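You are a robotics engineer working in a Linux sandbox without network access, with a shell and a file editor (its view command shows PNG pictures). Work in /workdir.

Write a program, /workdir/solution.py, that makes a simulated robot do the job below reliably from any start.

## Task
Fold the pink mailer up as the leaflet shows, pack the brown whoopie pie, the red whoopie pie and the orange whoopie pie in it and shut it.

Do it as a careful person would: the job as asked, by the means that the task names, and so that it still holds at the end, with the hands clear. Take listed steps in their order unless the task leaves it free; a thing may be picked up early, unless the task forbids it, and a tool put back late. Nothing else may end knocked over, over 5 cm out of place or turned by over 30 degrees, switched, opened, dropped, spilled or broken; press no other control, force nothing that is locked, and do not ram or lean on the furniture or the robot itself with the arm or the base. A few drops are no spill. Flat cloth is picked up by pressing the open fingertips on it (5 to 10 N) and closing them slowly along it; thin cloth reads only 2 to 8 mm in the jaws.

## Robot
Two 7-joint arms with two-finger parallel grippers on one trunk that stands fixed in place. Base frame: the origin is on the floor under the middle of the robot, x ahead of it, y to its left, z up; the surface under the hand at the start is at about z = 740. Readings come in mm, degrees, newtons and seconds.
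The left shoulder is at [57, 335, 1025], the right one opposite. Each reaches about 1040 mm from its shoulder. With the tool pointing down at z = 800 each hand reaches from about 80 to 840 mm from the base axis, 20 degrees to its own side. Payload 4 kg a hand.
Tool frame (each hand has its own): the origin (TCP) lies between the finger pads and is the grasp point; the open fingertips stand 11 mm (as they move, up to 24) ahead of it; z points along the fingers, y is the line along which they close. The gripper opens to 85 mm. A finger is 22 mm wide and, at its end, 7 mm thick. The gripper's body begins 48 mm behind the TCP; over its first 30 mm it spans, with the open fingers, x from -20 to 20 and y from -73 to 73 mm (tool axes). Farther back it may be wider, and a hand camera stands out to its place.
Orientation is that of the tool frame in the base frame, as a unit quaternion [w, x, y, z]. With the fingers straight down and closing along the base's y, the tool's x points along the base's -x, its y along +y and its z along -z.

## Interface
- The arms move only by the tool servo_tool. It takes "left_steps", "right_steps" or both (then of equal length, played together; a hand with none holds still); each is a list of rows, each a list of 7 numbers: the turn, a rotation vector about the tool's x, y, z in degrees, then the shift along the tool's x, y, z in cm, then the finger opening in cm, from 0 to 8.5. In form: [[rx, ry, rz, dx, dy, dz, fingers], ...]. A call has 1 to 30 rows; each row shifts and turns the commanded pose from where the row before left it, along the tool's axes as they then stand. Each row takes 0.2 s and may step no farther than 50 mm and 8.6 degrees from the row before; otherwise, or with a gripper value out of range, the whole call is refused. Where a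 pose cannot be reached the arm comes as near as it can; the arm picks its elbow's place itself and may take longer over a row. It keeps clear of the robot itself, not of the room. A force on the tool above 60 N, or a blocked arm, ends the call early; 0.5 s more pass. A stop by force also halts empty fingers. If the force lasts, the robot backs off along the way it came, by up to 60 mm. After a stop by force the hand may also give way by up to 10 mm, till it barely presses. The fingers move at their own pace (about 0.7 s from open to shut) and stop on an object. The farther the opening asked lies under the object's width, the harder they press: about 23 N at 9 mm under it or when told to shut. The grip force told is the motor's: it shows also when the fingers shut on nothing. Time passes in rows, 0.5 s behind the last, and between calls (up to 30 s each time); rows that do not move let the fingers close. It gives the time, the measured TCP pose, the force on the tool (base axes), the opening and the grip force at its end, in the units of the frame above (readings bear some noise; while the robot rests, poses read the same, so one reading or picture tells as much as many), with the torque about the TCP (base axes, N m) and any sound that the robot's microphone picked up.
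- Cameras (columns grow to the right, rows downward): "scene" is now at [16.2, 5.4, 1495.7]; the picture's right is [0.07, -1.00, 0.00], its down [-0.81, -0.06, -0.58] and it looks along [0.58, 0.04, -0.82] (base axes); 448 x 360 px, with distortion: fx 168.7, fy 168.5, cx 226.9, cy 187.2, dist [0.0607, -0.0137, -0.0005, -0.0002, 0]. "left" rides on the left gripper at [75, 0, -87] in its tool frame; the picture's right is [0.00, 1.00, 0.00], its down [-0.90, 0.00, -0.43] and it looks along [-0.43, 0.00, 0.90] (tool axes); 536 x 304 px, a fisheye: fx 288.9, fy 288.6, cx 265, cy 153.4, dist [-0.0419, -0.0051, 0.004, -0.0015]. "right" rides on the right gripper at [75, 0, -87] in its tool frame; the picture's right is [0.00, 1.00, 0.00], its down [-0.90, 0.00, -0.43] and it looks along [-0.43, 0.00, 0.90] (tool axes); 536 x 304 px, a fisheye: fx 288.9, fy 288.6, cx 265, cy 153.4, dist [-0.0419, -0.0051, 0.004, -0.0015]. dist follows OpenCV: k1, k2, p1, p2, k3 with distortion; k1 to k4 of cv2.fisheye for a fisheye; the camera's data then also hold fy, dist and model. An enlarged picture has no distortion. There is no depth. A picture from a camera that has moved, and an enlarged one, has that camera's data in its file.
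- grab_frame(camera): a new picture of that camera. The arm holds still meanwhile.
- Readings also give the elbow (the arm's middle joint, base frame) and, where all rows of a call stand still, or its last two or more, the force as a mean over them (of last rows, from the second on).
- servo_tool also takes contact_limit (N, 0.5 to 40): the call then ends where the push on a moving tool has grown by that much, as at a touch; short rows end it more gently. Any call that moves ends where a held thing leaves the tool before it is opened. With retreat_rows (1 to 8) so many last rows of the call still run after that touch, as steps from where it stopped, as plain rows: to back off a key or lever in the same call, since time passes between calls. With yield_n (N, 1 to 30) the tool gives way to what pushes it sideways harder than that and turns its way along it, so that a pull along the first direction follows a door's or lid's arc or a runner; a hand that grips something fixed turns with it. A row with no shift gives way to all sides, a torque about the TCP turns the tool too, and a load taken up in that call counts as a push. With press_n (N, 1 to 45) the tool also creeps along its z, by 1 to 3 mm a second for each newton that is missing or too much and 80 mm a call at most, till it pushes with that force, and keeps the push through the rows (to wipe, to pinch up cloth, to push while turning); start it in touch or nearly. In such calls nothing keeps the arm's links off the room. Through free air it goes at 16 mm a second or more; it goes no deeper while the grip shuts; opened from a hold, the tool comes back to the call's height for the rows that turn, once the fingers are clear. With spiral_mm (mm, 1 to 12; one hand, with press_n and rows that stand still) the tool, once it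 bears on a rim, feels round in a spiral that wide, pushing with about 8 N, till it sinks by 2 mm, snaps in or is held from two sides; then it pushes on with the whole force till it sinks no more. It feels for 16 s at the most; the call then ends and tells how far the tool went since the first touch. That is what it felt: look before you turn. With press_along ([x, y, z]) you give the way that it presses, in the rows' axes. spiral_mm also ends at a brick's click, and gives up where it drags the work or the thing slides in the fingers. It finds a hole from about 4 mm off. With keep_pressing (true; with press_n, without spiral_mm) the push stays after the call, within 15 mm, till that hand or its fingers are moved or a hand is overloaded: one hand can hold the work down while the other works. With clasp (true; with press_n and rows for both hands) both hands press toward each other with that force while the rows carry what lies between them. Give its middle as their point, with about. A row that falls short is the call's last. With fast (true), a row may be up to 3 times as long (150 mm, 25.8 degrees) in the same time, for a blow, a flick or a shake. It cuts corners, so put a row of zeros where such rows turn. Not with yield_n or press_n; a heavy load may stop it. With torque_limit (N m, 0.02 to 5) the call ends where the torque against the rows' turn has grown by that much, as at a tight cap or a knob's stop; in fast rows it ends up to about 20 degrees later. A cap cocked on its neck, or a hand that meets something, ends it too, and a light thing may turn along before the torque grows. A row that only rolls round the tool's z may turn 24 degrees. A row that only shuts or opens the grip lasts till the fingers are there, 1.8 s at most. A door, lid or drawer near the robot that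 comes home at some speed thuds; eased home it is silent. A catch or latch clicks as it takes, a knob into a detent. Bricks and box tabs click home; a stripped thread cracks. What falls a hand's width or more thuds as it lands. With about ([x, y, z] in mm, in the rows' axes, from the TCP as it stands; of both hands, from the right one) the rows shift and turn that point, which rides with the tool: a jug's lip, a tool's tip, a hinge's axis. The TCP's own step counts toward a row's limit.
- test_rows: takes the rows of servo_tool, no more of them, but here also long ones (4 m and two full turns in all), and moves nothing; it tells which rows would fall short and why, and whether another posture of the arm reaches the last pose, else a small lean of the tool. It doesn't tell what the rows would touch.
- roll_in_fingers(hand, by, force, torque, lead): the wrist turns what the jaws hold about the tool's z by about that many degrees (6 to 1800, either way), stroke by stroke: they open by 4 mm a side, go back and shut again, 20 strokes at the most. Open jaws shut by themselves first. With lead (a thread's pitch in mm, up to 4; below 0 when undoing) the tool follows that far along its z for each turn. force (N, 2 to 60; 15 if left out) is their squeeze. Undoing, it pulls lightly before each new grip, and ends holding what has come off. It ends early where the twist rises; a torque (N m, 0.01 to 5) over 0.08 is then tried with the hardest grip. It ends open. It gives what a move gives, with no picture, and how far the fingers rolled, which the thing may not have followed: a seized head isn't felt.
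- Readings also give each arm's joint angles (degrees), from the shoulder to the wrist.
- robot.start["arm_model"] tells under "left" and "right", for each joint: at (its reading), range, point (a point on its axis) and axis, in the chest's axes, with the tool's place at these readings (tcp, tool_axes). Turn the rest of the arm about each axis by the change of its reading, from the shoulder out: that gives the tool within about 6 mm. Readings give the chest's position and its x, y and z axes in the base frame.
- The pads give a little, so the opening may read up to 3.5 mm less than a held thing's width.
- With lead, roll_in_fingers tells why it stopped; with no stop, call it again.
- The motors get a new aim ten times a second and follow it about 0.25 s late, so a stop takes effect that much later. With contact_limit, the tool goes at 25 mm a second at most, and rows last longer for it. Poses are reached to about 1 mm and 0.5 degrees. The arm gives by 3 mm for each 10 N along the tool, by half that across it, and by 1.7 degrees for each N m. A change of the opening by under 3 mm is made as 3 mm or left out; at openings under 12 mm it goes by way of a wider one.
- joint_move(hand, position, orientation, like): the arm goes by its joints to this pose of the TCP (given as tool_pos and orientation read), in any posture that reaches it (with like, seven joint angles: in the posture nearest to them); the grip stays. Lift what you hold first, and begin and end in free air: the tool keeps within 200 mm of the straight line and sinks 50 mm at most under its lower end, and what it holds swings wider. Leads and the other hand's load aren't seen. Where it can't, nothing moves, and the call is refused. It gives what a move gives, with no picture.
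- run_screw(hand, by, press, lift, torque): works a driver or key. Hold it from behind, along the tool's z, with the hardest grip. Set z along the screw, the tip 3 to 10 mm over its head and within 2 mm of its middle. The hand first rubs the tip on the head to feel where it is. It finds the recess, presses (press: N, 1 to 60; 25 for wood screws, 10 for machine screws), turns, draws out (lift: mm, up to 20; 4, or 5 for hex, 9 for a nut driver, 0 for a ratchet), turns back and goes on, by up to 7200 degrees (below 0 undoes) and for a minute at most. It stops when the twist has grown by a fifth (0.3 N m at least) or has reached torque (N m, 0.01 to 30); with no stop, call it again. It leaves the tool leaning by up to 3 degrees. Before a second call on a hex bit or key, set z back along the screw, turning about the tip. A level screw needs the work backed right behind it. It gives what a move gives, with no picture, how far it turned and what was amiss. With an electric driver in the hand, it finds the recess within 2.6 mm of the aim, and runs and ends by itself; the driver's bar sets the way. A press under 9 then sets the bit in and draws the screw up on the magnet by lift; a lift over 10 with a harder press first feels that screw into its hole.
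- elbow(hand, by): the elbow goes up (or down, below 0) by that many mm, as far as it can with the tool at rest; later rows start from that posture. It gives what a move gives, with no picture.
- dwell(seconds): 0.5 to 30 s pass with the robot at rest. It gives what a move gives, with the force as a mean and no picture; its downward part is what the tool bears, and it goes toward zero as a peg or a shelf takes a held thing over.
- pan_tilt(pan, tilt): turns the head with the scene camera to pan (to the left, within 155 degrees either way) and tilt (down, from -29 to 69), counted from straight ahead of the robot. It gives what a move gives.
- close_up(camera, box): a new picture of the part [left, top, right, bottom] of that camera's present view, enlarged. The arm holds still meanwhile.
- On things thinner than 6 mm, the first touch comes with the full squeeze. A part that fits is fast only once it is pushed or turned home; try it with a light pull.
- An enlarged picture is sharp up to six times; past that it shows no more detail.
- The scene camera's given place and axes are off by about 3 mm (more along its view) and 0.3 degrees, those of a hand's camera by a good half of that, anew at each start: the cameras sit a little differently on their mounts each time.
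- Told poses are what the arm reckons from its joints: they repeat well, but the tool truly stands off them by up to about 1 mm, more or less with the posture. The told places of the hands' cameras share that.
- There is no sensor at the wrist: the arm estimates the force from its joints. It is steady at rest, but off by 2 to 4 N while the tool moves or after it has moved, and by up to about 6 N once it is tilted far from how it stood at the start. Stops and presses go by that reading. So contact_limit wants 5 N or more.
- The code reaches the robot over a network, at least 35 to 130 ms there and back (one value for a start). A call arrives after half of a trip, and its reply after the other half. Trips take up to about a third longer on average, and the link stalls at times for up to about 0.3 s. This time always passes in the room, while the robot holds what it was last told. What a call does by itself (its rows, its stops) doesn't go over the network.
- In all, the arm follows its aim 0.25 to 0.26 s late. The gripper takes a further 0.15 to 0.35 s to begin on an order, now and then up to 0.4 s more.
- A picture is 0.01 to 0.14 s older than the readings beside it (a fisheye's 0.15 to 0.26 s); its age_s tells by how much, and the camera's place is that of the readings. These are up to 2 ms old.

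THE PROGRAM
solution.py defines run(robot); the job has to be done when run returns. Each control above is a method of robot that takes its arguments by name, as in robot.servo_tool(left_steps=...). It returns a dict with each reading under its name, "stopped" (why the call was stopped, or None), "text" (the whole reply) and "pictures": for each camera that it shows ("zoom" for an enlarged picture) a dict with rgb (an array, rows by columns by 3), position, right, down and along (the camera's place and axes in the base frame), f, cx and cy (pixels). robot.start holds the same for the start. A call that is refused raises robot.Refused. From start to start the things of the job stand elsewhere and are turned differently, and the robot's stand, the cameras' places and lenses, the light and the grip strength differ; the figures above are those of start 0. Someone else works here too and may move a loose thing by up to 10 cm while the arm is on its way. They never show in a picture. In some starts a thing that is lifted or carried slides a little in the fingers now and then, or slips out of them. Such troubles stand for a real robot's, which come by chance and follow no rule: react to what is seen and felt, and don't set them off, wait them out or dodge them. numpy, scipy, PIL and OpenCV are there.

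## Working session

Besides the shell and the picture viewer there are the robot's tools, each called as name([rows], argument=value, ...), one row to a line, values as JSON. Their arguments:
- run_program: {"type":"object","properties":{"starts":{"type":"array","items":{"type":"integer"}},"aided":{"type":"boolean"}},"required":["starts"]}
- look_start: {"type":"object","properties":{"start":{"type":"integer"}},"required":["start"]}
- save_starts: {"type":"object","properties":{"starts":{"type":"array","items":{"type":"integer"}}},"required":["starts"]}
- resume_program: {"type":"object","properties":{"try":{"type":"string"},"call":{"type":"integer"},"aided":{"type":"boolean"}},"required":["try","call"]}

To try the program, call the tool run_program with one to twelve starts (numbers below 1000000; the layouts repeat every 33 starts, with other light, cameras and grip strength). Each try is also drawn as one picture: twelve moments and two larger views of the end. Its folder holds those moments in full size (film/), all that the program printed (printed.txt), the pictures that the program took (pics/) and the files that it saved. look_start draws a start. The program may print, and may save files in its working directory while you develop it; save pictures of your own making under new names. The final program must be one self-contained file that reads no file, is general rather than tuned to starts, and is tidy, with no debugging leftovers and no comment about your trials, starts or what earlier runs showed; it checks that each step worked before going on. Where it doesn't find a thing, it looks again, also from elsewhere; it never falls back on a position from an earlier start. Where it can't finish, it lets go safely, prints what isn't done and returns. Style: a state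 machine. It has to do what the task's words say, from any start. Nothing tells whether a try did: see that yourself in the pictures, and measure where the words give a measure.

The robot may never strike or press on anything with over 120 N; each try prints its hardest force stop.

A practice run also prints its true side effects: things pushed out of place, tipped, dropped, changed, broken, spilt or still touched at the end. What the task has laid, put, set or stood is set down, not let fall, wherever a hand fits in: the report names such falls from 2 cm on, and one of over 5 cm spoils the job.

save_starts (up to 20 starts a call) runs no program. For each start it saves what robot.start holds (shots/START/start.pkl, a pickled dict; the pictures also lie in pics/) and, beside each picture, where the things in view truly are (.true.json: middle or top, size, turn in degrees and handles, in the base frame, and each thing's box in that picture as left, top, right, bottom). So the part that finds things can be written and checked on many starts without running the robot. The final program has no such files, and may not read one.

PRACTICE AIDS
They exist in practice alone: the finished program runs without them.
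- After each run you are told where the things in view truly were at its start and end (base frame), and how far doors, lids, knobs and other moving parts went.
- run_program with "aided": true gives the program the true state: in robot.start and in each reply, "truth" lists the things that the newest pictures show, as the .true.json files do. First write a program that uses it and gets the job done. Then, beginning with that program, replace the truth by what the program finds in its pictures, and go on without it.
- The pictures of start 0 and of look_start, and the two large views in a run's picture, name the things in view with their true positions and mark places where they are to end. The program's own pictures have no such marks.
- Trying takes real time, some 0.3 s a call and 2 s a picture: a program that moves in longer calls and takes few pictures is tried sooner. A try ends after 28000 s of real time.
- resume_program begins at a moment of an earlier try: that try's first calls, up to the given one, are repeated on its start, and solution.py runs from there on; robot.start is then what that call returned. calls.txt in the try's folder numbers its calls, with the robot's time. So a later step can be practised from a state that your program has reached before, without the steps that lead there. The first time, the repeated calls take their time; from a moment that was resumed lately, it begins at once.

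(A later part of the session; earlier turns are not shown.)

```bash
cd /workdir; wc -l src/*.py; cat dev/build.sh; cat src/g_work.py
```

```text
   61 src/a_head.py
  160 src/b_model.py
  223 src/c_vision.py
  120 src/d_table.py
   86 src/d_z_pies.py
  196 src/e_arms.py
   28 src/f_eyes.py
  561 src/g_work.py
  339 src/h_job.py
   76 src/i_states.py
 1850 total
#!/bin/bash
# build.sh        -> final solution.py ; build.sh exp.py -> final code + harness + experiment
cd /workdir
if [ -z "$1" ]; then cat src/[a-z]_*.py > solution.py; else cat src/[a-z]_*.py dev/harness.py "$@" > solution.py; fi
python3 -m py_compile solution.py && wc -l solution.py


# ---------------------------------------------------------------------------------------------------
# The motions on the mailer
#
# A crease springs back by about two fifths, so each one is folded well past its angle and held there.
# ---------------------------------------------------------------------------------------------------

WALL_Y = 51.5
RIM = 59.5
LID_LENGTH = 99.3
LID_HINGE = vec(0, 51, 59.7)
NOTCH = vec(147.5, 53, 0)  # the corner between an ear and a side wall
CAGES = [{LEFT: vec(x, y, 0), RIGHT: vec(-x, -y, 0)} for x in (-1, 1) for y in (-1, 1)]
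REAR_NOTCHES = {LEFT: vec(-1, 1, 0), RIGHT: vec(1, 1, 0)}


def parking_pose(hand):
    return vec(350, -SIDE[hand] * 420, TABLE_HEIGHT + 260, 0, 0, SIDE[hand] * 90, 0)


def slope(elevation):
    """Along a panel that points to the front and up by this angle, and its normal into the box."""
    return vec(0, -cos(elevation), sin(elevation)), vec(0, -sin(elevation), -cos(elevation))


class Work:
    """The hands' ways in the mailer's frame. A spin of 0 has the hand's camera toward the mailer's
    front, 90 toward the other hand and 180 toward the lid."""

    def __init__(self, robot):
        self.arms = Arms(robot)
        self.mailer = None
        self.table = None
        self.picked_at = None

    def pose(self, hand, point, lean=(0, 0), spin=0, opening=0):
        heading = usable_heading(hand, self.mailer.yaw - 90 - SIDE[hand] * spin)
        return vec(*self.mailer.world(point), *self.mailer.axes[:2, :2] @ lean, heading, opening)

    def aimed(self, hand, point, back, camera_side, opening=0):
        axes = self.mailer.axes
        return pose_of(hand, self.mailer.world(point), axes @ back, axes @ camera_side, opening)

    def finger_depth(self, hand, normal, lean, spin):
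        """How far the shut fingers stand out from the middle of their tips along a direction."""
        axes = tool_frame(self.pose(hand, (0, 0, 0), lean, spin))[1]
        x, y, z = axes.T @ self.mailer.axes @ normal
        return max(11 * abs(x) + 6.5 * abs(y), 7.5 * abs(x) + 13 * abs(y) - 5 * z)

    def pushing(self, hand, point, normal, lean, spin):
        """The pose in which the shut fingers push along normal on the card whose middle plane holds point."""
        depth = HALF_CARD + self.finger_depth(hand, normal, lean, spin)
        return self.pose(hand, point - depth * normal, lean, spin)

    def tip(self, hand):
        return self.mailer.local(self.arms.tip(hand))

    def lifted(self, hand, height, opening=None):
        return raised(self.arms.aim[hand], height, opening)

    def at_least(self, hand, height):
        """The hand's pose, lifted to this height above the table if it is lower."""
        return self.lifted(hand, max(0, TABLE_HEIGHT + height - self.arms.aim[hand][2]))

    def hold(self, hand, point, lean, spin, force, hover):
        """Hold the mailer on the table by pressing on a point of it."""
        def above(height):
            return self.pose(hand, vec(*point) + height * EZ, lean, spin)

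        self.arms.travel({hand: [above(hover)]})
        self.arms.move({hand: [above(13)]})
        if self.arms.touch(hand, above(-8)) is None:
            raise Trouble("the mailer is not under the holding hand")
        self.arms.press_down(hand, force)

    def is_at(self, hand, point):
        return np.linalg.norm(self.tip(hand) - point) < 15

    def park(self, *hands):
        """Take hands up and out of the head camera's sight."""
        self.rise(*hands)
        self.arms.travel({hand: [parking_pose(hand)] for hand in hands})

    def square_up(self, *hands):
        """Park hands and bring their arms into the posture that keeps them off the trunk and each other."""
        self.park(*hands)
        for hand in hands:
            self.arms.change_posture(hand, parking_pose(hand))

    def back_off(self, hand):
        """Let go, and draw the hand back along its fingers."""
        self.arms.adopt(hand)
        opened = self.lifted(hand, 0, min(85, self.arms.opening(hand) + 10))
        drawn = opened - vec(*70 * self.arms.axes(hand)[:, 2], 0, 0, 0, 0)
        self.arms.travel({hand: [opened] * 4 + [drawn]}, step=12)

    def rise(self, *hands, height=150):
        self.arms.travel({hand: [self.at_least(hand, height)] for hand in hands})

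    def hover_over(self, hand, point, sense):
        """Hold the hand's camera over a point of the base frame, from the one side or the other."""
        away = point - self.arms.shoulder[hand]
        heading = np.degrees(np.arctan2(away[1], away[0])) + 90 * sense
        self.arms.travel({hand: [vec(*point + (60 * cos(heading), 60 * sin(heading), 170), 0, 0, heading, 0)]})

    # Sliding the flat blank. A grip tells in which notch each hand's finger stands: opposite notches cage
    # the blank, and the two rear ones draw it squarely toward the robot.

    def cage(self, places, grip, gap, height=None):
        """The fingers' ways for the blank's places; without a height they feel along the table."""
        middle, ways = places[len(places) // 2], {}
        for hand, signs in grip.items():
            away = middle.world(signs * NOTCH) - self.arms.shoulder[hand]
            bearing = np.degrees(np.arctan2(away[1], away[0]))
            quarters = round(wrap(bearing - middle.yaw) / 90)
            heading = bearing + wrap(middle.yaw + 90 * quarters - bearing)
            point = signs * (NOTCH + ((6.5, 11, 0) if quarters % 2 else (11, 6.5, 0)) + gap)
            tips = np.array([place.world(point) for place in places])
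            margin = self.table.margin(tips)
            level = np.where(np.diff(margin, append=margin[-1]) > 0.2, np.interp(margin, (-4, 4), (0.8, -1)), -1)
            level -= np.interp(margin, (-38, -22), (12, 0))  # card droops beyond the table's edge
            tips[:, 2] += level if height is None else height
            poses = [self.arms.within_reach(hand, vec(*tip, 0, 0, heading + place.yaw - middle.yaw, 0))
                     for tip, place in zip(tips, places)]
            ways[hand] = [raised(pose, np.abs(tool_frame(pose)[1][2, :2]) @ (11, 6.5)) for pose in poses]
        return ways

    def choose_grip(self, route):
        """The cage that serves best, and the part of the route for which it serves."""
        def part(grip):
            crossed = [unit(place.axes @ (grip[LEFT] * NOTCH))[1] < cos(75) for place in route] + [True]
            return route[:crossed.index(True)]

        def worth(grip):
            places = part(grip)
            if len(places) < 2:
                return -np.inf
            poses = np.array(list(self.cage(places, grip, 0, 0).values()))
            room = self.table.room(route[0].world([1.15 * signs * NOTCH for signs in grip.values()])).min()
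            overhang = (self.table.margin(poses[..., :3]) < 0).sum()
            return len(places) - 0.3 * overhang - 0.4 * np.abs(poses[..., 3:5]).max() - 4 * max(0, 22 - room)

        best = max(CAGES, key=worth)
        return best, part(best)

    def over_notches(self, places, grip):
        self.rise(*HANDS, height=110)
        self.arms.travel({hand: way[:1] for hand, way in self.cage(places, grip, 12, 110).items()})

    def slide_blank(self, places, grip, quick=False):
        def at(index, gap, height=None):
            return {hand: [way[index]] for hand, way in self.cage(places, grip, gap, height).items()}

        self.arms.move(at(0, 12, 22))
        if self.arms.move(at(0, 12, 5), step=4, contact_limit=7):
            raise Trouble("something lies in a notch of the blank")
        self.arms.move(at(0, 12, 1), step=4)
        self.arms.move(at(0, 5), step=3)
        pace = {"step": 2 * SNATCH, "turn": 20, "fast": True} if quick else {"step": 10, "turn": 4}
        self.arms.move(self.cage(places, grip, 0.7), **pace)
        self.arms.move(at(-1, 7, 2), step=4)
        self.arms.travel(at(-1, 12, 110))

    # Front and back wall; sense is -1 for the front and 1 for the back.

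    def on_wall(self, hand, sense, x, angle, lean, spin):
        normal = vec(0, -sense * sin(angle), cos(angle))
        point = vec(x, sense * (WALL_Y + 47 * cos(angle)), HALF_CARD + 47 * sin(angle))
        return self.pushing(hand, point, normal, lean, spin)

    def crease_wall(self, hand, sense, x, lean, spin, last_lean, goal):
        """Push the upright wall over to the goal, making up for the arm's give, and let it come back."""
        self.arms.move({hand: [self.on_wall(hand, sense, x, a, lean, spin) for a in np.linspace(100, goal, 6)]},
                       step=10)
        depth = HALF_CARD + self.finger_depth(hand, vec(0, -sense * sin(goal), cos(goal)), lean, spin)
        asked = goal
        for _ in range(6):
            _, y, z = self.tip(hand) * (1, sense, 1) - (0, WALL_Y, HALF_CARD)
            reached = np.degrees(np.arctan2(z, y) + np.arcsin(depth / np.hypot(y, z)))
            if reached > goal - 1 or np.linalg.norm(self.arms.force(hand)) > 36:
                break
            asked += min(6, 1.4 * (goal - reached))
            self.arms.move({hand: [self.on_wall(hand, sense, x, asked, lean, spin)]}, step=3)
        self.arms.wait(8)
        way = zip(np.linspace(goal, 65, 6), np.linspace(lean, last_lean, 6))
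        self.arms.move({hand: [self.on_wall(hand, sense, x, a, leaning, spin) for a, leaning in way]}, step=15)

    FRONT_LEAN = (-20, -52)
    SIDEWAYS = (78, 0)

    def get_under_lid(self, rock):
        """Rock the blank over the table's edge, so that the right fingers can slip under its far end."""
        def left(height):
            return self.pose(LEFT, (-30, -95, height), self.FRONT_LEAN, 90)

        def right(*point):
            return self.pose(RIGHT, point, self.SIDEWAYS, 180)

        self.arms.travel({LEFT: [left(70)], RIGHT: [right(120, 226, 100)]})
        self.arms.move({LEFT: [left(14)], RIGHT: [right(115, 222, 48)]})
        if rock:
            self.arms.move({LEFT: [left(-12)]}, step=3)
        self.arms.move({RIGHT: [right(64, 222, 48)]}, step=15)
        self.arms.move({LEFT: [left(15)]}, step=4)
        self.hold(LEFT, (0, -18, 3), self.FRONT_LEAN, 90, force=30, hover=37)

    def fold_back_wall(self, goal):
        def behind(angle, radius, x, lean):
            point = (x, WALL_Y + radius * cos(angle) + 12 * sin(angle), 1.5 + radius * sin(angle) - 12 * cos(angle))
            return self.pose(RIGHT, point, lean, 180)

        way = ((25, 177, 64, self.SIDEWAYS), (40, 177, 64, self.SIDEWAYS), (55, 177, 64, (70, 5)),
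               (70, 170, 60, (60, 10)), (85, 165, 55, (50, 20)), (92, 120, 35, (30, 25)))
        self.arms.move({RIGHT: [behind(*at) for at in way] + [self.on_wall(RIGHT, 1, 0, 90, (0, 28), 180)]}, step=15)
        self.crease_wall(RIGHT, 1, 0, (0, 20), 180, (15, 35), goal)
        self.arms.travel({LEFT: [self.lifted(LEFT, 40)], RIGHT: [self.pose(RIGHT, (0, 105, 45), (15, 35), 180)]})
        self.arms.travel({LEFT: [self.pose(LEFT, (-60, -130, 90), (-18, -34))],
                          RIGHT: [self.pose(RIGHT, (200, 110, 120), (30, 10), 180)]})

    def hold_floor_from_right(self, x):
        self.arms.travel({RIGHT: [self.pose(RIGHT, (200, 15, 120), (45, -5))]})
        self.hold(RIGHT, (x, 22, 3), (45, -5), 0, force=30, hover=67)

    def fold_front_wall(self, x, goal):
        """Lift the wall from below, where it overhangs the table."""
        low, high = vec(-18, -34), vec(-18, -18)
        self.arms.travel({LEFT: [self.pose(LEFT, (-60, -130, 90), low)]})
        self.arms.move({LEFT: [self.pose(LEFT, (x, y, z), low) for y, z in ((-140, 30), (-122, -20), (-109, -20))]})
        way = [self.on_wall(LEFT, -1, x, a, low + (high - low) * max(0, a / 45 - 1), 0) for a in range(0, 91, 10)]
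        self.arms.move({LEFT: way}, step=6)
        self.crease_wall(LEFT, -1, x, high, 0, high, goal)
        self.arms.travel({LEFT: [self.pose(LEFT, (x, -110, 45), high)], RIGHT: [self.lifted(RIGHT, 90)]})
        self.arms.travel({LEFT: [self.pose(LEFT, (-60, -130, 100), high)],
                          RIGHT: [self.pose(RIGHT, (220, 0, 130), (30, 0))]})

    def push_back(self, distance):
        """Push the mailer away from the robot with open fingers on its front wall."""
        def at(y, z):
            return self.pose(LEFT, (0, y, z), (0, 0), 0, 85)

        self.arms.travel({LEFT: [at(-95, 80)]})
        self.arms.move({LEFT: [at(-82, 17)]})
        self.arms.move({LEFT: [at(distance - 66, 17)]}, step=8)
        away = self.pose(LEFT, (-130, distance - 100, 130))
        self.arms.travel({LEFT: [at(distance - 92, 17), at(distance - 100, 80), away]})

    def push_left(self, distance):
        """Push the box to the left with open fingers on its right wall."""
        def at(x, z):
            return self.pose(RIGHT, (x, 2, z), (12, -16), 90, 56)

        self.arms.travel({RIGHT: [at(140, 90)]})
        self.arms.move({RIGHT: [at(130, 22)]})
        self.arms.move({RIGHT: [at(116 - distance, 22)]}, step=8)
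        self.arms.travel({RIGHT: [at(140 - distance, 22), self.pose(RIGHT, (220 - distance, 0, 130), (30, 0), 90)]})

    # Ears and side walls: the hand of that side works while the other one holds the floor down.

    def beside(self, hand):
        return self.pose(hand, (SIDE[hand] * 210, 0, 125), (SIDE[hand] * 45, 0), 90)

    def stand_by(self):
        """Both hands to the sides of the box."""
        self.rise(*HANDS, height=115)
        self.arms.travel({hand: [self.beside(hand)] for hand in HANDS})

    def brace(self, hand):
        side = SIDE[hand]
        point = (side * 28, 7, 3)
        if not self.is_at(hand, point):
            self.stand_by()
            self.hold(hand, point, (side * 11, -11), -40, force=25, hover=110)

    def fold_ear(self, hand, sense, goal):
        side = SIDE[hand]
        lean = (side * 50, -8 if sense > 0 else 0)

        def free(x, y, z):
            return self.pose(hand, (side * x, sense * y, z), lean, 90)

        def on_ear(angle):
            radius = np.interp(angle, (100, 140), (32, 39))
            point = vec(side * (100 + radius * cos(angle)), sense * (WALL_Y - radius * sin(angle)), 17)
            return self.pushing(hand, point, vec(-side * sin(angle), -sense * cos(angle), 0), lean, 90)

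        self.arms.travel({hand: [free(205, 100, 70), free(180, 125, 35), free(135, 122, 17)]})
        angles = (*range(-15, 121, 15), goal - 20, goal - 10, goal)
        self.arms.move({hand: [free(128, 95, 17)] + [on_ear(a) for a in angles]}, step=8)
        self.arms.wait(6)
        self.arms.move({hand: [on_ear(a) for a in (120, 95, 70)] + [free(150, 20, 25), free(190, 20, 70)]}, step=15)

    SIDE_LENGTH = 121.4  # from the floor's crease to the free edge of the inner wall

    def on_side(self, hand, angle, radius, lean=0, lower=0.0):
        side = SIDE[hand]
        point = (side * (103.3 + radius * cos(angle) + 1.5 * sin(angle) + 11 * cos(lean)),
                 np.interp(angle, (20, 50), (28, 0)), radius * sin(angle) - 11 * sin(lean) - lower)
        return self.pose(hand, point, (side * lean, 0), 90)

    def pick_up_side(self, hand, preload):
        """Raise the flat side by rubbing a finger up its free edge, then slide the finger under it."""
        length = self.SIDE_LENGTH
        self.arms.travel({hand: [self.on_side(hand, 12, length + 14)]})
        table = self.arms.touch(hand, self.on_side(hand, 0, length + 14, lower=3))
        lower = 0.1 if table is None else float(np.clip(self.mailer.z - table[2], -1.5, 1.5)) + 0.1
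        self.arms.travel({hand: [self.on_side(hand, 5, length + 12)]}, step=6)

        def at(angle, radius, lean=0):
            return self.on_side(hand, angle, radius, lean, lower)

        for first in (True, False):
            self.arms.move({hand: [at(3, length + 8)]})
            self.arms.move({hand: [at(0, length + 5)]}, step=3)
            self.arms.move({hand: [at(0, length - preload)]}, step=2)
            if first:  # a short stroke leaves the edge a little off the table
                self.arms.move({hand: [at(7, length - preload), at(7, length + 12)]}, step=3)
        self.arms.move({hand: [at(4, 116), at(9, 116, 20), at(15, 114, 38), at(22, 106, 45)]}, step=3, turn=4)

    def stand_up_side(self, hand):
        """Stand the outer wall up and bend the inner wall in over the box, then let both spring back."""
        side = SIDE[hand]

        def over(angle):
            point = vec(side * (103.3 - 38 * sin(angle)), 0, RIM + 38 * cos(angle) + 4 * sin(angle))
            normal = vec(-side * cos(angle), 0, -sin(angle))
            return self.pushing(hand, point, normal, (side * np.interp(angle, (0, 60), (45, 25)), 0), 90)

        way = ((30, 102), (42, 98), (55, 95), (66, 90), (76, 80), (90, 76))
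        if self.arms.move({hand: [self.on_side(hand, *at, 45) for at in way]}, step=6, contact_limit=25):
            raise Trouble("the side has caught on the hand")
        self.arms.wait(5)
        self.arms.move({hand: [over(a) for a in (0, 15, 30, 45, 55, 65, 75, 85)]}, step=6)
        self.arms.wait(6)
        away = self.pose(hand, (side * 215, 0, 80), (side * 45, 0), 90)
        self.arms.move({hand: [over(a) for a in (70, 50, 30, 10)] + [away]}, step=15)

    def jaws_on_side(self, hand, x, z, lean, opening):
        """The outer finger's pad is at (x, z), the other finger nearer the box's middle."""
        side = SIDE[hand]
        point = (side * (x - opening / 2 * cos(lean)), 3, z + opening / 2 * sin(lean))
        return self.pose(hand, point, (side * lean, -12 * (1 - lean / 50)), 0, opening)

    def roll_side(self, hand):
        """Take the side between open jaws and roll the inner wall down into the box."""
        def jaws(*way):
            return {hand: [self.jaws_on_side(hand, *at) for at in way]}

        self.arms.travel(jaws((225, 55, 50, 0), (225, 50, 50, 48)))
        self.arms.move(jaws((200, 36, 50, 48), (160, 38, 50, 48)), step=10)
        self.arms.move(jaws((130, 46, 50, 48), (104.8, 47, 50, 48)), step=5)
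        self.arms.move(jaws((104.8, 46, 22, 45), (104.8, 46, 0, 42)), turn=4)
        self.arms.move(jaws((104.8, 33, 0, 39), (104.8, 22, 0, 33)), step=3)

    def over_side(self, hand, x, z, opening):
        return self.pose(hand, (SIDE[hand] * x, 3, z), (0, -12), 0, opening)

    def pinch_side(self, hand):
        """Close the jaws that stand astride the double wall, till the inner wall is upright. Its tab drags
        on the floor, so they take it low down, and lower still if it sticks."""
        def narrowing(height, *openings):
            return [self.jaws_on_side(hand, 104.8, height, 0, opening) for opening in openings]

        for height in (13, 10):
            self.arms.move({hand: narrowing(height, 29, 29, 29, 25, 21, 17, 17)})
            self.arms.move({hand: narrowing(height, 13, 13, 10, 10) + [self.over_side(hand, 100, height, 0)] * 4})
            self.arms.wait(2)
            if self.arms.opening(hand) < 13:
                break
        self.arms.move({hand: [self.lifted(hand, 0, 22)] * 2})
        self.arms.travel({hand: [self.over_side(hand, 100, 85, 22)]})

    def press_side(self, hand, height):
        """Press on the top of the double wall, so that its tab goes into the slot."""
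        self.arms.travel({hand: [self.over_side(hand, 98, 85, 0)] * 2})
        self.arms.move({hand: [self.over_side(hand, 98, 70, 0)]})
        self.arms.move({hand: [self.over_side(hand, 98, height, 0)]}, step=3)
        self.arms.travel({hand: [self.over_side(hand, 98, 100, 0)]})

    # The pies are soft, so the left hand holds them lightly.

    PIE_LEAN = (0, -12)
    PIE_GRIP = 46.5
    GRIP_HEIGHT = 6  # of the fingertips above the pie's foot
    FIRST_LIFT = 12

    def at_pie(self, sticker, height, opening):
        """The pose with the fingertips this high above a pie's foot, which is on the board or on the table."""
        foot = sticker[2] - STICKER_HEIGHT - TABLE_HEIGHT
        foot = max(foot, BOARD_HEIGHT) if foot > 3 else 0
        pose = vec(*sticker[:2], TABLE_HEIGHT + foot + height, -12, 0, -180, opening)
        while self.arms.stretch(LEFT, pose) > LONGEST_ARM and pose[3] > -32:
            pose[3] -= 1
        return pose

    def in_box(self, x, y, z, opening):
        return self.pose(LEFT, (x, y, z), self.PIE_LEAN, 0, opening)

    def round_lid(self, start, end):
        """Corners of a way between the pies' side of the table and the box that keeps off the open lid."""
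        def corner(pose):
            x, y, z = self.mailer.local(pose[:3])
            return vec(*self.mailer.world((min(x, -245) if y > 0 else -190, y, z)), *pose[3:])

        return [corner(start), corner(end)]

    def holds_pie(self):
        return self.arms.grips(LEFT) and abs(self.arms.opening(LEFT) - self.PIE_GRIP) < 3

    def lift_pie(self, sticker):
        self.picked_at = self.at_pie(sticker, self.GRIP_HEIGHT, self.PIE_GRIP)
        self.arms.move({LEFT: [self.picked_at] * 6})
        self.arms.move({LEFT: [raised(self.picked_at, self.FIRST_LIFT)]}, step=6)

    def set_pie_down(self):
        """Stand the pie where it was picked, and open the fingers round it."""
        self.arms.move({LEFT: [self.picked_at] + [raised(self.picked_at, 0, 70)] * 4}, step=7)

    def carry_pie(self, x, y):
        """Take the pie over the wall and stand it on the box's floor."""
        start, end = self.at_least(LEFT, 64), self.in_box(x, y - 15, 82, self.PIE_GRIP)
        way = [start, *self.round_lid(start, self.in_box(0, -5, 82, self.PIE_GRIP)), end]
        legs = ((way + [self.in_box(x, y, 52, self.PIE_GRIP)], 25),
                ([self.in_box(x, y, 2 * HALF_CARD + self.GRIP_HEIGHT + 2, self.PIE_GRIP)], 7))
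        for way, step in legs:
            if not self.holds_pie() or self.arms.move({LEFT: way}, step=step, carrying=True):
                raise Trouble("the pie is not in the fingers")

    def put_pie_back(self):
        start, end = self.at_least(LEFT, 82), raised(self.picked_at, 60)
        self.arms.move({LEFT: [start, *self.round_lid(start, end), end]}, step=25)
        self.set_pie_down()

    def release_pie(self):
        self.arms.move({LEFT: [self.lifted(LEFT, 0, 56)] * 4})
        x, y, _ = self.tip(LEFT)
        self.arms.move({LEFT: [self.in_box(x, y - 6, 50, 56)]}, step=12)
        self.arms.travel({LEFT: [self.in_box(x, y - 18, 95, 56), self.in_box(0, -5, 95, 0)]})

    def shove_pie(self, place, goal):
        """Push a pie on the box's floor from its place to the goal with the shut fingers."""
        way = unit(vec(*goal, 0) - vec(*place, 0))
        reach = PIE_RADIUS + self.finger_depth(LEFT, way, self.PIE_LEAN, 0)

        def behind(point, gap, z):
            return self.in_box(*(point - (reach + gap) * way[:2]), z, 0)

        self.arms.move({LEFT: [behind(place, 5, 95), behind(place, 5, 45)]}, step=25)
        self.arms.move({LEFT: [behind(place, 5, 14), behind(goal, 0, 14), behind(goal, 5, 14)]}, step=7)
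        self.arms.travel({LEFT: [behind(goal, 5, 60), self.in_box(0, -5, 95, 0)]})

    # The lid; its elevation is 0 when it is shut.

    def hold_rim(self, hand):
        side = SIDE[hand]
        point = (side * 56, -WALL_Y, RIM + 4)
        if not self.is_at(hand, point):
            self.stand_by()
            self.hold(hand, point, (side * 52, -3), 90, force=20, hover=40)

    def fold_wing(self, hand, elevation, pinch):
        """Sweep the wing round with one finger, then pinch it toward the lid."""
        side = SIDE[hand]
        along, inward = slope(elevation)
        back, camera_side = side * EX * sin(60) + along * cos(60), along * sin(60) - side * EX * cos(60)

        def at(x, depth, opening):
            point = LID_HINGE + side * x * EX + 50 * along + (depth - 0.5 - opening / 2) * inward - 11 * camera_side
            return self.aimed(hand, point, back, camera_side, opening)

        def on_wing(angle):
            radius = np.interp(angle, (0, 60), (34, 42))
            return at(92 + radius * cos(angle) + 1.5 * sin(angle), radius * sin(angle) - 1.5 * cos(angle) - 6.5,
                      np.interp(angle, (50, 90), (0, 44)))

        self.arms.travel({hand: [raised(at(168, -35, 0), 30)]})
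        self.arms.move({hand: [at(128, -30, 0)]}, step=20)
        self.arms.move({hand: [on_wing(a) for a in (0, 15, 30, 45)]}, step=6)
        self.arms.move({hand: [on_wing(a) for a in range(55, 91, 7)] + [at(76, 35, 40), at(56, 28, 32)]}, step=4)
        self.arms.move({hand: [at(56, w - 1.5, w) for w in (27, 22, pinch, pinch, pinch, pinch)]})
        self.arms.wait(7)
        self.arms.move({hand: [at(56, 30, 36), at(80, 35, 44), at(135, 35, 44)]}, step=8)
        self.arms.travel({hand: [raised(at(168, 20, 0), 30)]})

    def bend_flap(self, elevation, fold, goal):
        """Pinch the tuck flap and turn it about its crease."""
        def at(lid, flap, opening, reach=12):
            along = slope(lid - flap)[0]
            point = LID_HINGE + 30 * EX + LID_LENGTH * slope(lid)[0] + reach * along
            return self.aimed(RIGHT, point, along, -EX, opening)

        start = max(fold, 23)
        self.arms.travel({RIGHT: [self.pose(RIGHT, (190, 50, 220), (30, 10), 90), at(elevation, start, 70, 80)]})
        self.arms.move({RIGHT: [at(elevation, start, 70)]}, step=15)
        self.arms.move({RIGHT: [at(elevation, start, 0)] * 5})
        if self.arms.opening(RIGHT) < 1.2:
            raise Trouble("the flap is not in the fingers")
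        self.arms.move({RIGHT: [at(*state, 0) for state in np.linspace((elevation, start), (143, goal), 9)]}, turn=5)
        self.arms.wait(7)
        self.arms.move({RIGHT: [at(*state, 0) for state in np.linspace((143, goal), (111, 70), 5)]}, turn=5)
        self.arms.move({RIGHT: [at(111, 70, 40)] * 3})
        self.arms.travel({RIGHT: [at(111, 70, 40, 80)]}, step=15)

    def flank_lid(self):
        """The left hand before the box and the right one behind its lid."""
        self.arms.travel({LEFT: [self.pose(LEFT, (-150, -130, 130))],
                          RIGHT: [self.pose(RIGHT, (40, 130, 245), (0, 0), 180)]})

    def lower_lid(self, elevation):
        """Crease the lid's hinge by pushing the lid nearly shut, with the left fingers as a stop in front."""
        def on_lid(angle, gap=0):
            along, inward = slope(angle)
            point = LID_HINGE + np.interp(angle, (9, 45, 110), (64, 72, 84)) * along - gap * inward
            return self.pushing(RIGHT, point, inward, (0, 0), 180)

        def stop(y, z):
            return self.pose(LEFT, (0, y, z), (-8, -42), 0, 85)

        self.arms.travel({RIGHT: [raised(on_lid(elevation, 25), 50)], LEFT: [stop(-115, 70)]})
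        self.arms.move({RIGHT: [on_lid(elevation, 20)], LEFT: [stop(-78, 33)]})
        self.arms.move({LEFT: [stop(-61.5, 33)]}, step=4)
        self.arms.move({RIGHT: [on_lid(a) for a in np.linspace(elevation, 38, 6)]}, step=8)
        self.arms.travel({LEFT: [stop(-115, 35)]}, step=15)
        self.arms.move({RIGHT: [on_lid(a) for a in (22, 7)]}, step=6)
        self.arms.wait(7)
        self.arms.move({RIGHT: [on_lid(a) for a in (20, 35, 50, 58)]}, step=10)
        self.arms.travel({RIGHT: [self.lifted(RIGHT, 30), self.pose(RIGHT, (0, 110, 160), (0, 12), 180)],
                          LEFT: [self.pose(LEFT, (0, -130, 90), (0, -10)), self.pose(LEFT, (-150, -130, 130))]})

    def tuck_flap(self, elevation, fold, extra):
        """Draw the flap back and down behind the front wall, with the right fingers as a stop behind."""
        def on_flap(lid, flap, gap=0):
            along, inward = slope(lid - flap)
            lean = np.interp(lid - flap, (-80, 0), (35, 12))
            point = LID_HINGE + LID_LENGTH * slope(lid)[0] + 22 * along - (HALF_CARD + gap) * inward
            return self.pose(LEFT, point - 11 * vec(0, cos(lean), sin(lean)), (0, -lean))

        def stop(y, z):
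            return self.pose(RIGHT, (0, y, z), (0, 12), 180, 85)

        self.arms.travel({LEFT: [self.pose(LEFT, (0, -130, 175), (0, -20)), on_flap(elevation + 16, fold)],
                          RIGHT: [stop(100, 150)]})
        self.arms.move({RIGHT: [stop(76, 50)]})
        self.arms.move({RIGHT: [stop(63.5, 50)]}, step=4)
        way = ((elevation + 5, fold), (39, fold), (38, 80), (37, 98), (36, 112 + extra), (34, 122 + extra),
               (26, 122 + extra), (18.5, 113 + extra))
        self.arms.move({LEFT: [on_flap(*state) for state in way]}, step=4)
        self.arms.move({LEFT: [on_flap(18.5, 102, 3), on_flap(18.5, 102, 25)]}, step=4)
        self.arms.travel({LEFT: [self.pose(LEFT, (0, -120, 120), (0, -10)), self.pose(LEFT, (-150, -130, 130))],
                          RIGHT: [stop(85, 50), stop(100, 130)]})

    def press_lid(self, elevation):
        def on_lid(angle, gap=0):
            along, inward = slope(angle)
            return self.pushing(RIGHT, LID_HINGE + 80 * along - gap * inward, inward, (8, 0), 180)

        self.arms.travel({RIGHT: [self.lifted(RIGHT, 20, 0), on_lid(elevation + 8, 25)]})
        self.arms.move({RIGHT: [on_lid(a) for a in np.linspace(elevation + 5, -3.5, 4)]}, step=4)
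        self.arms.wait(8)
        self.arms.travel({RIGHT: [self.lifted(RIGHT, 20)]}, step=4)
        self.arms.travel({RIGHT: [self.lifted(RIGHT, 60), self.pose(RIGHT, (220, 0, 150), (20, 0), 90)]})
```

```bash
cd /workdir; cat src/h_job.py src/i_states.py
```

```text
# ---------------------------------------------------------------------------------------------------
# The job
# ---------------------------------------------------------------------------------------------------

WORK_AREA = [(x, y, TABLE_HEIGHT) for x in (270, 1000) for y in (-560, 420)]
PLACE_DOUBTS = {"x": 8, "y": 8, "yaw": 3}
PIE_PLACES = {"brown": (-60, 19), "red": (60, 19), "orange": (0, -7)}
PIES = tuple(PIE_PLACES)


class Job(Work):
    """What is done in each state, guided by the cameras."""

    def __init__(self, robot):
        super().__init__(robot)
        self.eyes = Eyes(robot)
        self.board = None
        self.stickers = {}
        self.attempt = 0

    # Looking at the mailer

    @staticmethod
    def match(views, guess, doubts):
        """The fitted mailer, and the share of its edges that the views bear out."""
        mailer = fit(views, guess, doubts)
        found, shown = agreement(views, mailer)
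        return mailer, found / max(shown, 40)

    def look(self, *creases):
        """Measure the mailer's place and folds anew, above all the named ones. Tells how far it has moved."""
        before = self.mailer
        doubts = {name: 10 if name in creases else 2 for name, angle in before.folds.items()
                  if name in creases or abs(angle) > 5} | PLACE_DOUBTS
        views = [self.eyes.on_mailer(before), *map(self.eyes.from_hand, HANDS)]
        mailer, share = self.match(views, before, doubts)
        if share < 0.4:
            views[0] = self.eyes.on_mailer(before, 150)
            other = self.match(views, search(views[0], before, 144, 66), doubts)
            mailer, share = max((mailer, share), other, key=lambda found: found[1])
        if creases and (other := likeliest_fold(views, mailer, creases[0])) is not mailer:
            mailer, share = self.match(views, other, doubts)
        if share < 0.25:
            raise Trouble("the mailer is not to be seen")
        self.mailer = mailer
        return float(np.linalg.norm(mailer.world([NOTCH, -NOTCH]) - before.world([NOTCH, -NOTCH]), axis=1).max())

    def look_under_hand(self, *creases):
        """Measure the mailer once a hand holds it."""
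        if self.look(*creases) > 20:
            raise Trouble("the mailer is not where the holding hand went")

    def verify(self, folds, least):
        """Look whether the creases rest about as given, the first of them at the least angle or more."""
        self.mailer.folds.update(folds)
        self.look(*folds)
        crease = next(iter(folds))
        if self.mailer.folds[crease] < least:
            raise Trouble(f"the crease of the {crease} panel rests at {self.mailer.folds[crease]:.0f} degrees")

    def calibrate(self, hands):
        """Learn how the cameras sit on their mounts from views of the flat blank from opposite sides."""
        views = [self.eyes.on_mailer(self.mailer)]
        for hand in hands:
            for sense in (SIDE[hand], -SIDE[hand]):
                self.hover_over(hand, self.mailer.world(BALANCE) - SIDE[hand] * 90 * EY, sense)
                views.append(self.eyes.from_hand(hand))
            self.park(hand)
        cameras = [self.eyes.cameras[name] for name in ("scene", *hands)]
        self.mailer = fit(views, self.mailer, PLACE_DOUBTS, (12, 8, 5, 3, 2, 2), cameras=cameras)

    def inset(self):
        """How far the middle of the floor lies from the table's front edge."""
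        normal, offset = self.table.front
        return self.mailer.origin @ normal - offset

    def elevation(self):
        return 180 - self.mailer.folds["back"] - self.mailer.folds["lid"]

    # The flat blank

    def survey(self):
        for hand in HANDS:
            self.arms.change_posture(hand, parking_pose(hand))
        self.eyes.turn_head((-3, -22, 16, 5)[self.attempt], 54)
        view = self.eyes.from_head(WORK_AREA)
        rough = search(view, Mailer(560, -150, 0, TABLE_HEIGHT), 240, 180)
        self.mailer, share = self.match([view], rough, PLACE_DOUBTS)
        if share < 0.25:
            raise Trouble("the mailer is not to be seen")
        self.calibrate([RIGHT])
        self.table = Table(self.eyes.from_head(WORK_AREA), self.mailer)

    def slide(self, places, grip, quick=False):
        """Slide the blank through the places, unless it has been moved meanwhile. Tells whether it did."""
        self.over_notches(places, grip)
        if self.look() > 5:
            return False
        self.slide_blank(places, grip, quick)
        self.mailer = places[-1]
        self.look()
        return True

    def pull_free(self):
        """The board may rest on the blank's rim. A slow pull would take it along, a quick one does not."""
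        goal = self.table.escape(self.mailer)
        if goal:
            grip, places = self.choose_grip([self.mailer, goal])
            if not self.slide(places, grip, quick=True):
                raise Trouble("the blank has been moved")
            self.park(*HANDS)
            self.table = Table(self.eyes.from_head(WORK_AREA), self.mailer)

    def lay_at_edge(self):
        goal = self.table.folding_place(self.mailer)
        for _ in range(10):
            x, y, _ = goal.local(self.mailer.origin)
            askew = abs(wrap(self.mailer.yaw - goal.yaw))
            if abs(x) < 12 and abs(y) < 5 and askew < 2.5:
                return
            if abs(x) < 12 + y and y > 3 * askew - 4 and askew < 10:
                steps = np.linspace(self.mailer.origin, goal.origin, int(np.hypot(x, y) / 6) + 2)
                turns = np.linspace(wrap(self.mailer.yaw - goal.yaw), 0, len(steps))
                grip, places = REAR_NOTCHES, [goal.moved(*at[:2], goal.yaw + t) for at, t in zip(steps, turns)]
            else:
                grip, places = self.choose_grip(self.table.route(self.mailer, goal.shifted(0, 35)))
            self.slide(places, grip)
        raise Trouble("the blank does not come to the table's edge")

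    def measure_blank(self):
        self.square_up(*HANDS)
        self.look()
        self.calibrate(HANDS)

    # The walls

    def check_overhang(self):
        square = self.table.square_place(self.mailer, WALL_Y, self.mailer.y)
        if abs(self.inset() - WALL_Y) > 14 or abs(wrap(self.mailer.yaw - square.yaw)) > 6:
            raise Trouble("the front wall does not overhang the table's edge",
                          back_to="lay the blank at the table's edge" if self.mailer.folds["back"] < 30 else None)

    def raise_back_wall(self):
        self.look()
        self.check_overhang()
        flat = self.mailer.folds["back"] < 10
        self.get_under_lid(rock=flat)
        if flat:
            self.verify({"back": 15, "lid": 10}, least=8)
        self.look_under_hand()
        self.fold_back_wall(156 + 2 * self.attempt)

    def raise_front_wall(self):
        self.check_overhang()
        x = 45 if self.mailer.y > -235 else -25  # far to the right, the left wrist would meet the right shoulder
        self.hold_floor_from_right(x + 35)
        self.look_under_hand()
        self.fold_front_wall(x, 156 + 2 * self.attempt)

    def move_to_bench(self):
        for _ in range(3):
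            distance = self.table.bench_inset() - self.inset()
            if distance < 12:
                return
            self.push_back(distance)
            self.mailer = self.mailer.shifted(0, distance)
            self.look()
        raise Trouble("the mailer does not slide back from the table's edge")

    def turn_ear_in(self, hand, sense):
        self.brace(OTHER[hand])
        self.look_under_hand()
        self.fold_ear(hand, sense, 155 + 3 * self.attempt)

    def raise_side(self, hand):
        self.brace(OTHER[hand])
        self.look_under_hand()
        self.pick_up_side(hand, 5 + self.attempt)
        self.verify(side_folds(hand, 16), least=8)
        self.stand_up_side(hand)

    def roll_side_in(self, hand):
        self.brace(OTHER[hand])
        self.look_under_hand()
        self.arms.heard = ""
        self.roll_side(hand)
        self.pinch_side(hand)

    def lock_side(self, hand):
        self.brace(OTHER[hand])
        if self.attempt and "click" not in self.arms.heard:
            self.look_under_hand()
            self.roll_side(hand)
            self.pinch_side(hand)
        self.press_side(hand, 55.5 - self.attempt)
        if "click" not in self.arms.heard:
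            raise Trouble(f"the {hand} tab has not clicked into its slot")
        self.mailer.folds.update({hand + " front ear": 90, hand + " back ear": 90})

    def bring_near(self):
        """Push the box toward the left hand, which is to pack it, as far as there is room."""
        self.stand_by()
        self.square_up(LEFT)
        self.look()
        room = [distance for distance in range(20, int(BENCH_Y - self.mailer.y), 5)
                if not self.table.crowding(self.mailer, (-215 - distance, -100), (-70, 200))]
        if room:
            self.push_left(max(room))
            self.mailer = self.mailer.shifted(-max(room), 0)
        self.square_up(RIGHT)
        self.look()

    # The pies

    def is_in_box(self, point):
        return (np.abs(self.mailer.local(point)[:2]) < (80, 36)).all()

    def loose_pies(self, colours, centre, span):
        """The stickers of the pies that are still to be packed, as the head camera has them."""
        view = self.eyes.from_head([centre + (dx, dy, 0) for dx in (-span, span) for dy in (-span, span)])
        stickers = [found for found in find_stickers(view, centre, span, 1.5) if not self.is_in_box(found[0])]
        return name_pies(view, stickers, colours)

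    def find_board(self):
        for x, y, span in ((690, 160, 280), (640, -60, 400)):
            centre = vec(x, y, self.mailer.z + BOARD_HEIGHT + STICKER_HEIGHT)
            stickers = self.loose_pies(PIES, centre, span)
            if len(stickers) > 1:
                return np.median(list(stickers.values()), 0)
        raise Trouble("the pies are not to be seen")

    def spot_pie(self, colour):
        if colour not in self.stickers:
            self.park(LEFT)
            if self.board is None:
                self.board = self.find_board()
            for span in (140, 220, 400):
                self.stickers = self.loose_pies(PIES[PIES.index(colour):], self.board, span)
                if colour in self.stickers:
                    break
            else:
                raise Trouble(f"the {colour} pie is not to be seen")
        return self.stickers.pop(colour)

    def home_in_on_pie(self, colour):
        """Bring the open left fingers down round the pie. Returns the place of its sticker."""
        for _ in range(3):
            sticker = self.spot_pie(colour)
            above = self.at_pie(sticker, 120, 70)
            detour = self.round_lid(self.arms.aim[LEFT], above) if self.tip(LEFT)[0] > -150 else []
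            self.arms.travel({LEFT: detour + [above]})
            for sticker, _ in find_stickers(self.eyes.from_hand(LEFT), sticker, 25)[:1]:
                self.arms.travel({LEFT: [self.at_pie(sticker, 50, 70)]}, step=12)
                measured = measure_sticker(self.eyes.from_hand(LEFT), sticker, 10)
                if measured is not None:
                    self.arms.travel({LEFT: [self.at_pie(measured, self.GRIP_HEIGHT, 70)]}, step=12)
                    closer = measure_sticker(self.eyes.from_hand(LEFT), measured, 4)
                    return measured if closer is None else closer
            self.stickers.clear()
        raise Trouble(f"the {colour} pie does not keep its place")

    def pick_up_pie(self, colour):
        """Lift the pie a little and see that it has come along. If it has slipped, set it down and grip it anew."""
        sticker = self.home_in_on_pie(colour)
        for _ in range(4):
            self.lift_pie(sticker)
            if self.holds_pie() and not is_left_behind(self.eyes.from_hand(LEFT), sticker, self.FIRST_LIFT):
                return
            self.set_pie_down()
            sticker = measure_sticker(self.eyes.from_hand(LEFT), sticker, 10)
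            if sticker is None:
                break
        raise Trouble(f"the {colour} pie does not stay in the fingers")

    def packed_pies(self):
        """Where pies lie in the box, as the left hand sees them from above it."""
        view = self.eyes.from_hand(LEFT)
        stickers = find_stickers(view, self.mailer.world((0, 0, 2 * HALF_CARD + STICKER_HEIGHT)), 100)
        return [self.mailer.local(sticker)[:2] for sticker, _ in stickers if self.is_in_box(sticker)]

    def count_packed(self):
        self.arms.travel({LEFT: self.round_lid(self.arms.aim[LEFT], self.in_box(0, -5, 95, 0))
                          + [self.in_box(0, -5, 95, 0)]})
        return len(self.packed_pies())

    def pack_pie(self, colour):
        number = PIES.index(colour) + 1
        goal = vec(*PIE_PLACES[colour])
        place = np.clip(goal, -28, 28)  # the fingers have no room to open nearer to a side wall
        if not self.attempt or self.count_packed() < number:
            self.pick_up_pie(colour)
            self.carry_pie(*place)
            self.release_pie()
        pies = self.packed_pies()
        if len(pies) < number:
            raise Trouble(f"the {colour} pie is not to be seen in the box")
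        if goal[0]:
            self.shove_pie(min(pies, key=lambda pie: np.linalg.norm(pie - place)), goal)
        self.look()

    # The lid

    def turn_wing_in(self, hand):
        self.hold_rim(OTHER[hand])
        self.look_under_hand("lid")
        self.fold_wing(hand, self.elevation(), 18 - self.attempt)

    def crease_flap(self):
        self.hold_rim(LEFT)
        self.look_under_hand("lid")
        self.bend_flap(self.elevation(), self.mailer.folds["flap"], 118)

    def crease_lid(self):
        self.square_up(*HANDS)
        self.flank_lid()
        self.look("lid")
        self.lower_lid(self.elevation())

    def tuck_in(self):
        self.square_up(*HANDS)
        self.flank_lid()
        self.look("lid", "flap")
        self.tuck_flap(self.elevation(), self.mailer.folds["flap"], 3 * self.attempt)

    def press_shut(self):
        self.press_lid(self.elevation())

    def withdraw(self):
        """Let go of everything and take both hands out of the way, whatever they were doing."""
        self.stickers.clear()
        steps = [(self.put_pie_back,)] if self.holds_pie() else []
        holder_last = sorted(HANDS, key=lambda hand: self.arms.force(hand)[2])
        steps += [(self.back_off, hand) for hand in holder_last] + [(self.park, hand) for hand in HANDS]
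        steps += [(self.arms.change_posture, hand, parking_pose(hand)) for hand in HANDS]
        for action, *arguments in steps:
            with suppress(Trouble, self.arms.robot.Refused):
                action(*arguments)


# ---------------------------------------------------------------------------------------------------
# The state machine
#
# A state has worked once the creases of its outcome rest about as given, the first of them at the least
# angle or more; states without an outcome check their work themselves. Then the next state follows.
# After a failure the hands withdraw, and the state is entered again, or the earlier one that is named.
# ---------------------------------------------------------------------------------------------------

State = namedtuple("State", "action arguments outcome least back_to", defaults=((), {}, 0, None))
ATTEMPTS = 6


def side_states(hand):
    return {
        f"raise the {hand} side": State(Job.raise_side, (hand,), side_folds(hand, 51), 45),
        f"roll the {hand} side in": State(Job.roll_side_in, (hand,), side_folds(hand, 90), 78),
        f"lock the {hand} side": State(Job.lock_side, (hand,)),
    }


STATES = {
    "find the mailer": State(Job.survey),
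    "pull the blank free": State(Job.pull_free),
    "lay the blank at the table's edge": State(Job.lay_at_edge),
    "measure the blank": State(Job.measure_blank),
    "raise the back wall": State(Job.raise_back_wall, (),
                                 {"back": 92, "lid": -20, "left back ear": -40, "right back ear": -40}, 86),
    "raise the front wall": State(Job.raise_front_wall, (),
                                  {"front": 93, "left front ear": -37, "right front ear": -37}, 86),
    "push the mailer back from the edge": State(Job.move_to_bench),
    **{f"turn the {hand} {end} ear in": State(Job.turn_ear_in, (hand, sense), {f"{hand} {end} ear": 86}, 70)
       for hand in (RIGHT, LEFT) for end, sense in (("front", -1), ("back", 1))},
    **side_states(LEFT),
    **side_states(RIGHT),
    "bring the box near the pies": State(Job.bring_near),
    **{f"pack the {colour} pie": State(Job.pack_pie, (colour,)) for colour in PIES},
    **{f"turn the {hand} wing in": State(Job.turn_wing_in, (hand,), {hand + " wing": 93}, 78) for hand in HANDS},
    "crease the flap": State(Job.crease_flap, (), {"flap": 66, "lid": -20}, 50),
    "lower the lid": State(Job.crease_lid, (), {"lid": 47, "flap": 66}, 35),
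    "tuck the flap in": State(Job.tuck_in, (), {"lid": 71, "flap": 102}, 60),
    "press the lid shut": State(Job.press_shut, (), {"lid": 91, "flap": 89}, 84, back_to="tuck the flap in"),
}


def enter(job, state, disturbed):
    """Carry a state out and check it. After a disturbance, first see what is left to do."""
    if disturbed and job.table:
        job.look(*state.outcome)
        if state.outcome and job.mailer.folds[next(iter(state.outcome))] >= state.least:
            return
    state.action(job, *state.arguments)
    if state.outcome:
        job.verify(state.outcome, state.least)


def run(robot):
    job, names, failures = Job(robot), list(STATES), Counter()
    index, disturbed = 0, False
    while index < len(names):
        name = names[index]
        job.attempt = min(failures[name], 3)
        try:
            enter(job, STATES[name], disturbed)
            index, disturbed = index + 1, False
        except Exception as trouble:
            print(f"Could not {name}: {trouble}")
            failures[name] += 1
            job.withdraw()
            if failures[name] == ATTEMPTS:
                print("Not done: " + "; ".join(names[index:]))
                return
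            index, disturbed = names.index(getattr(trouble, "back_to", None) or STATES[name].back_to or name), True
    job.park(*HANDS)
    print("The mailer is folded up, packed and shut.")
```

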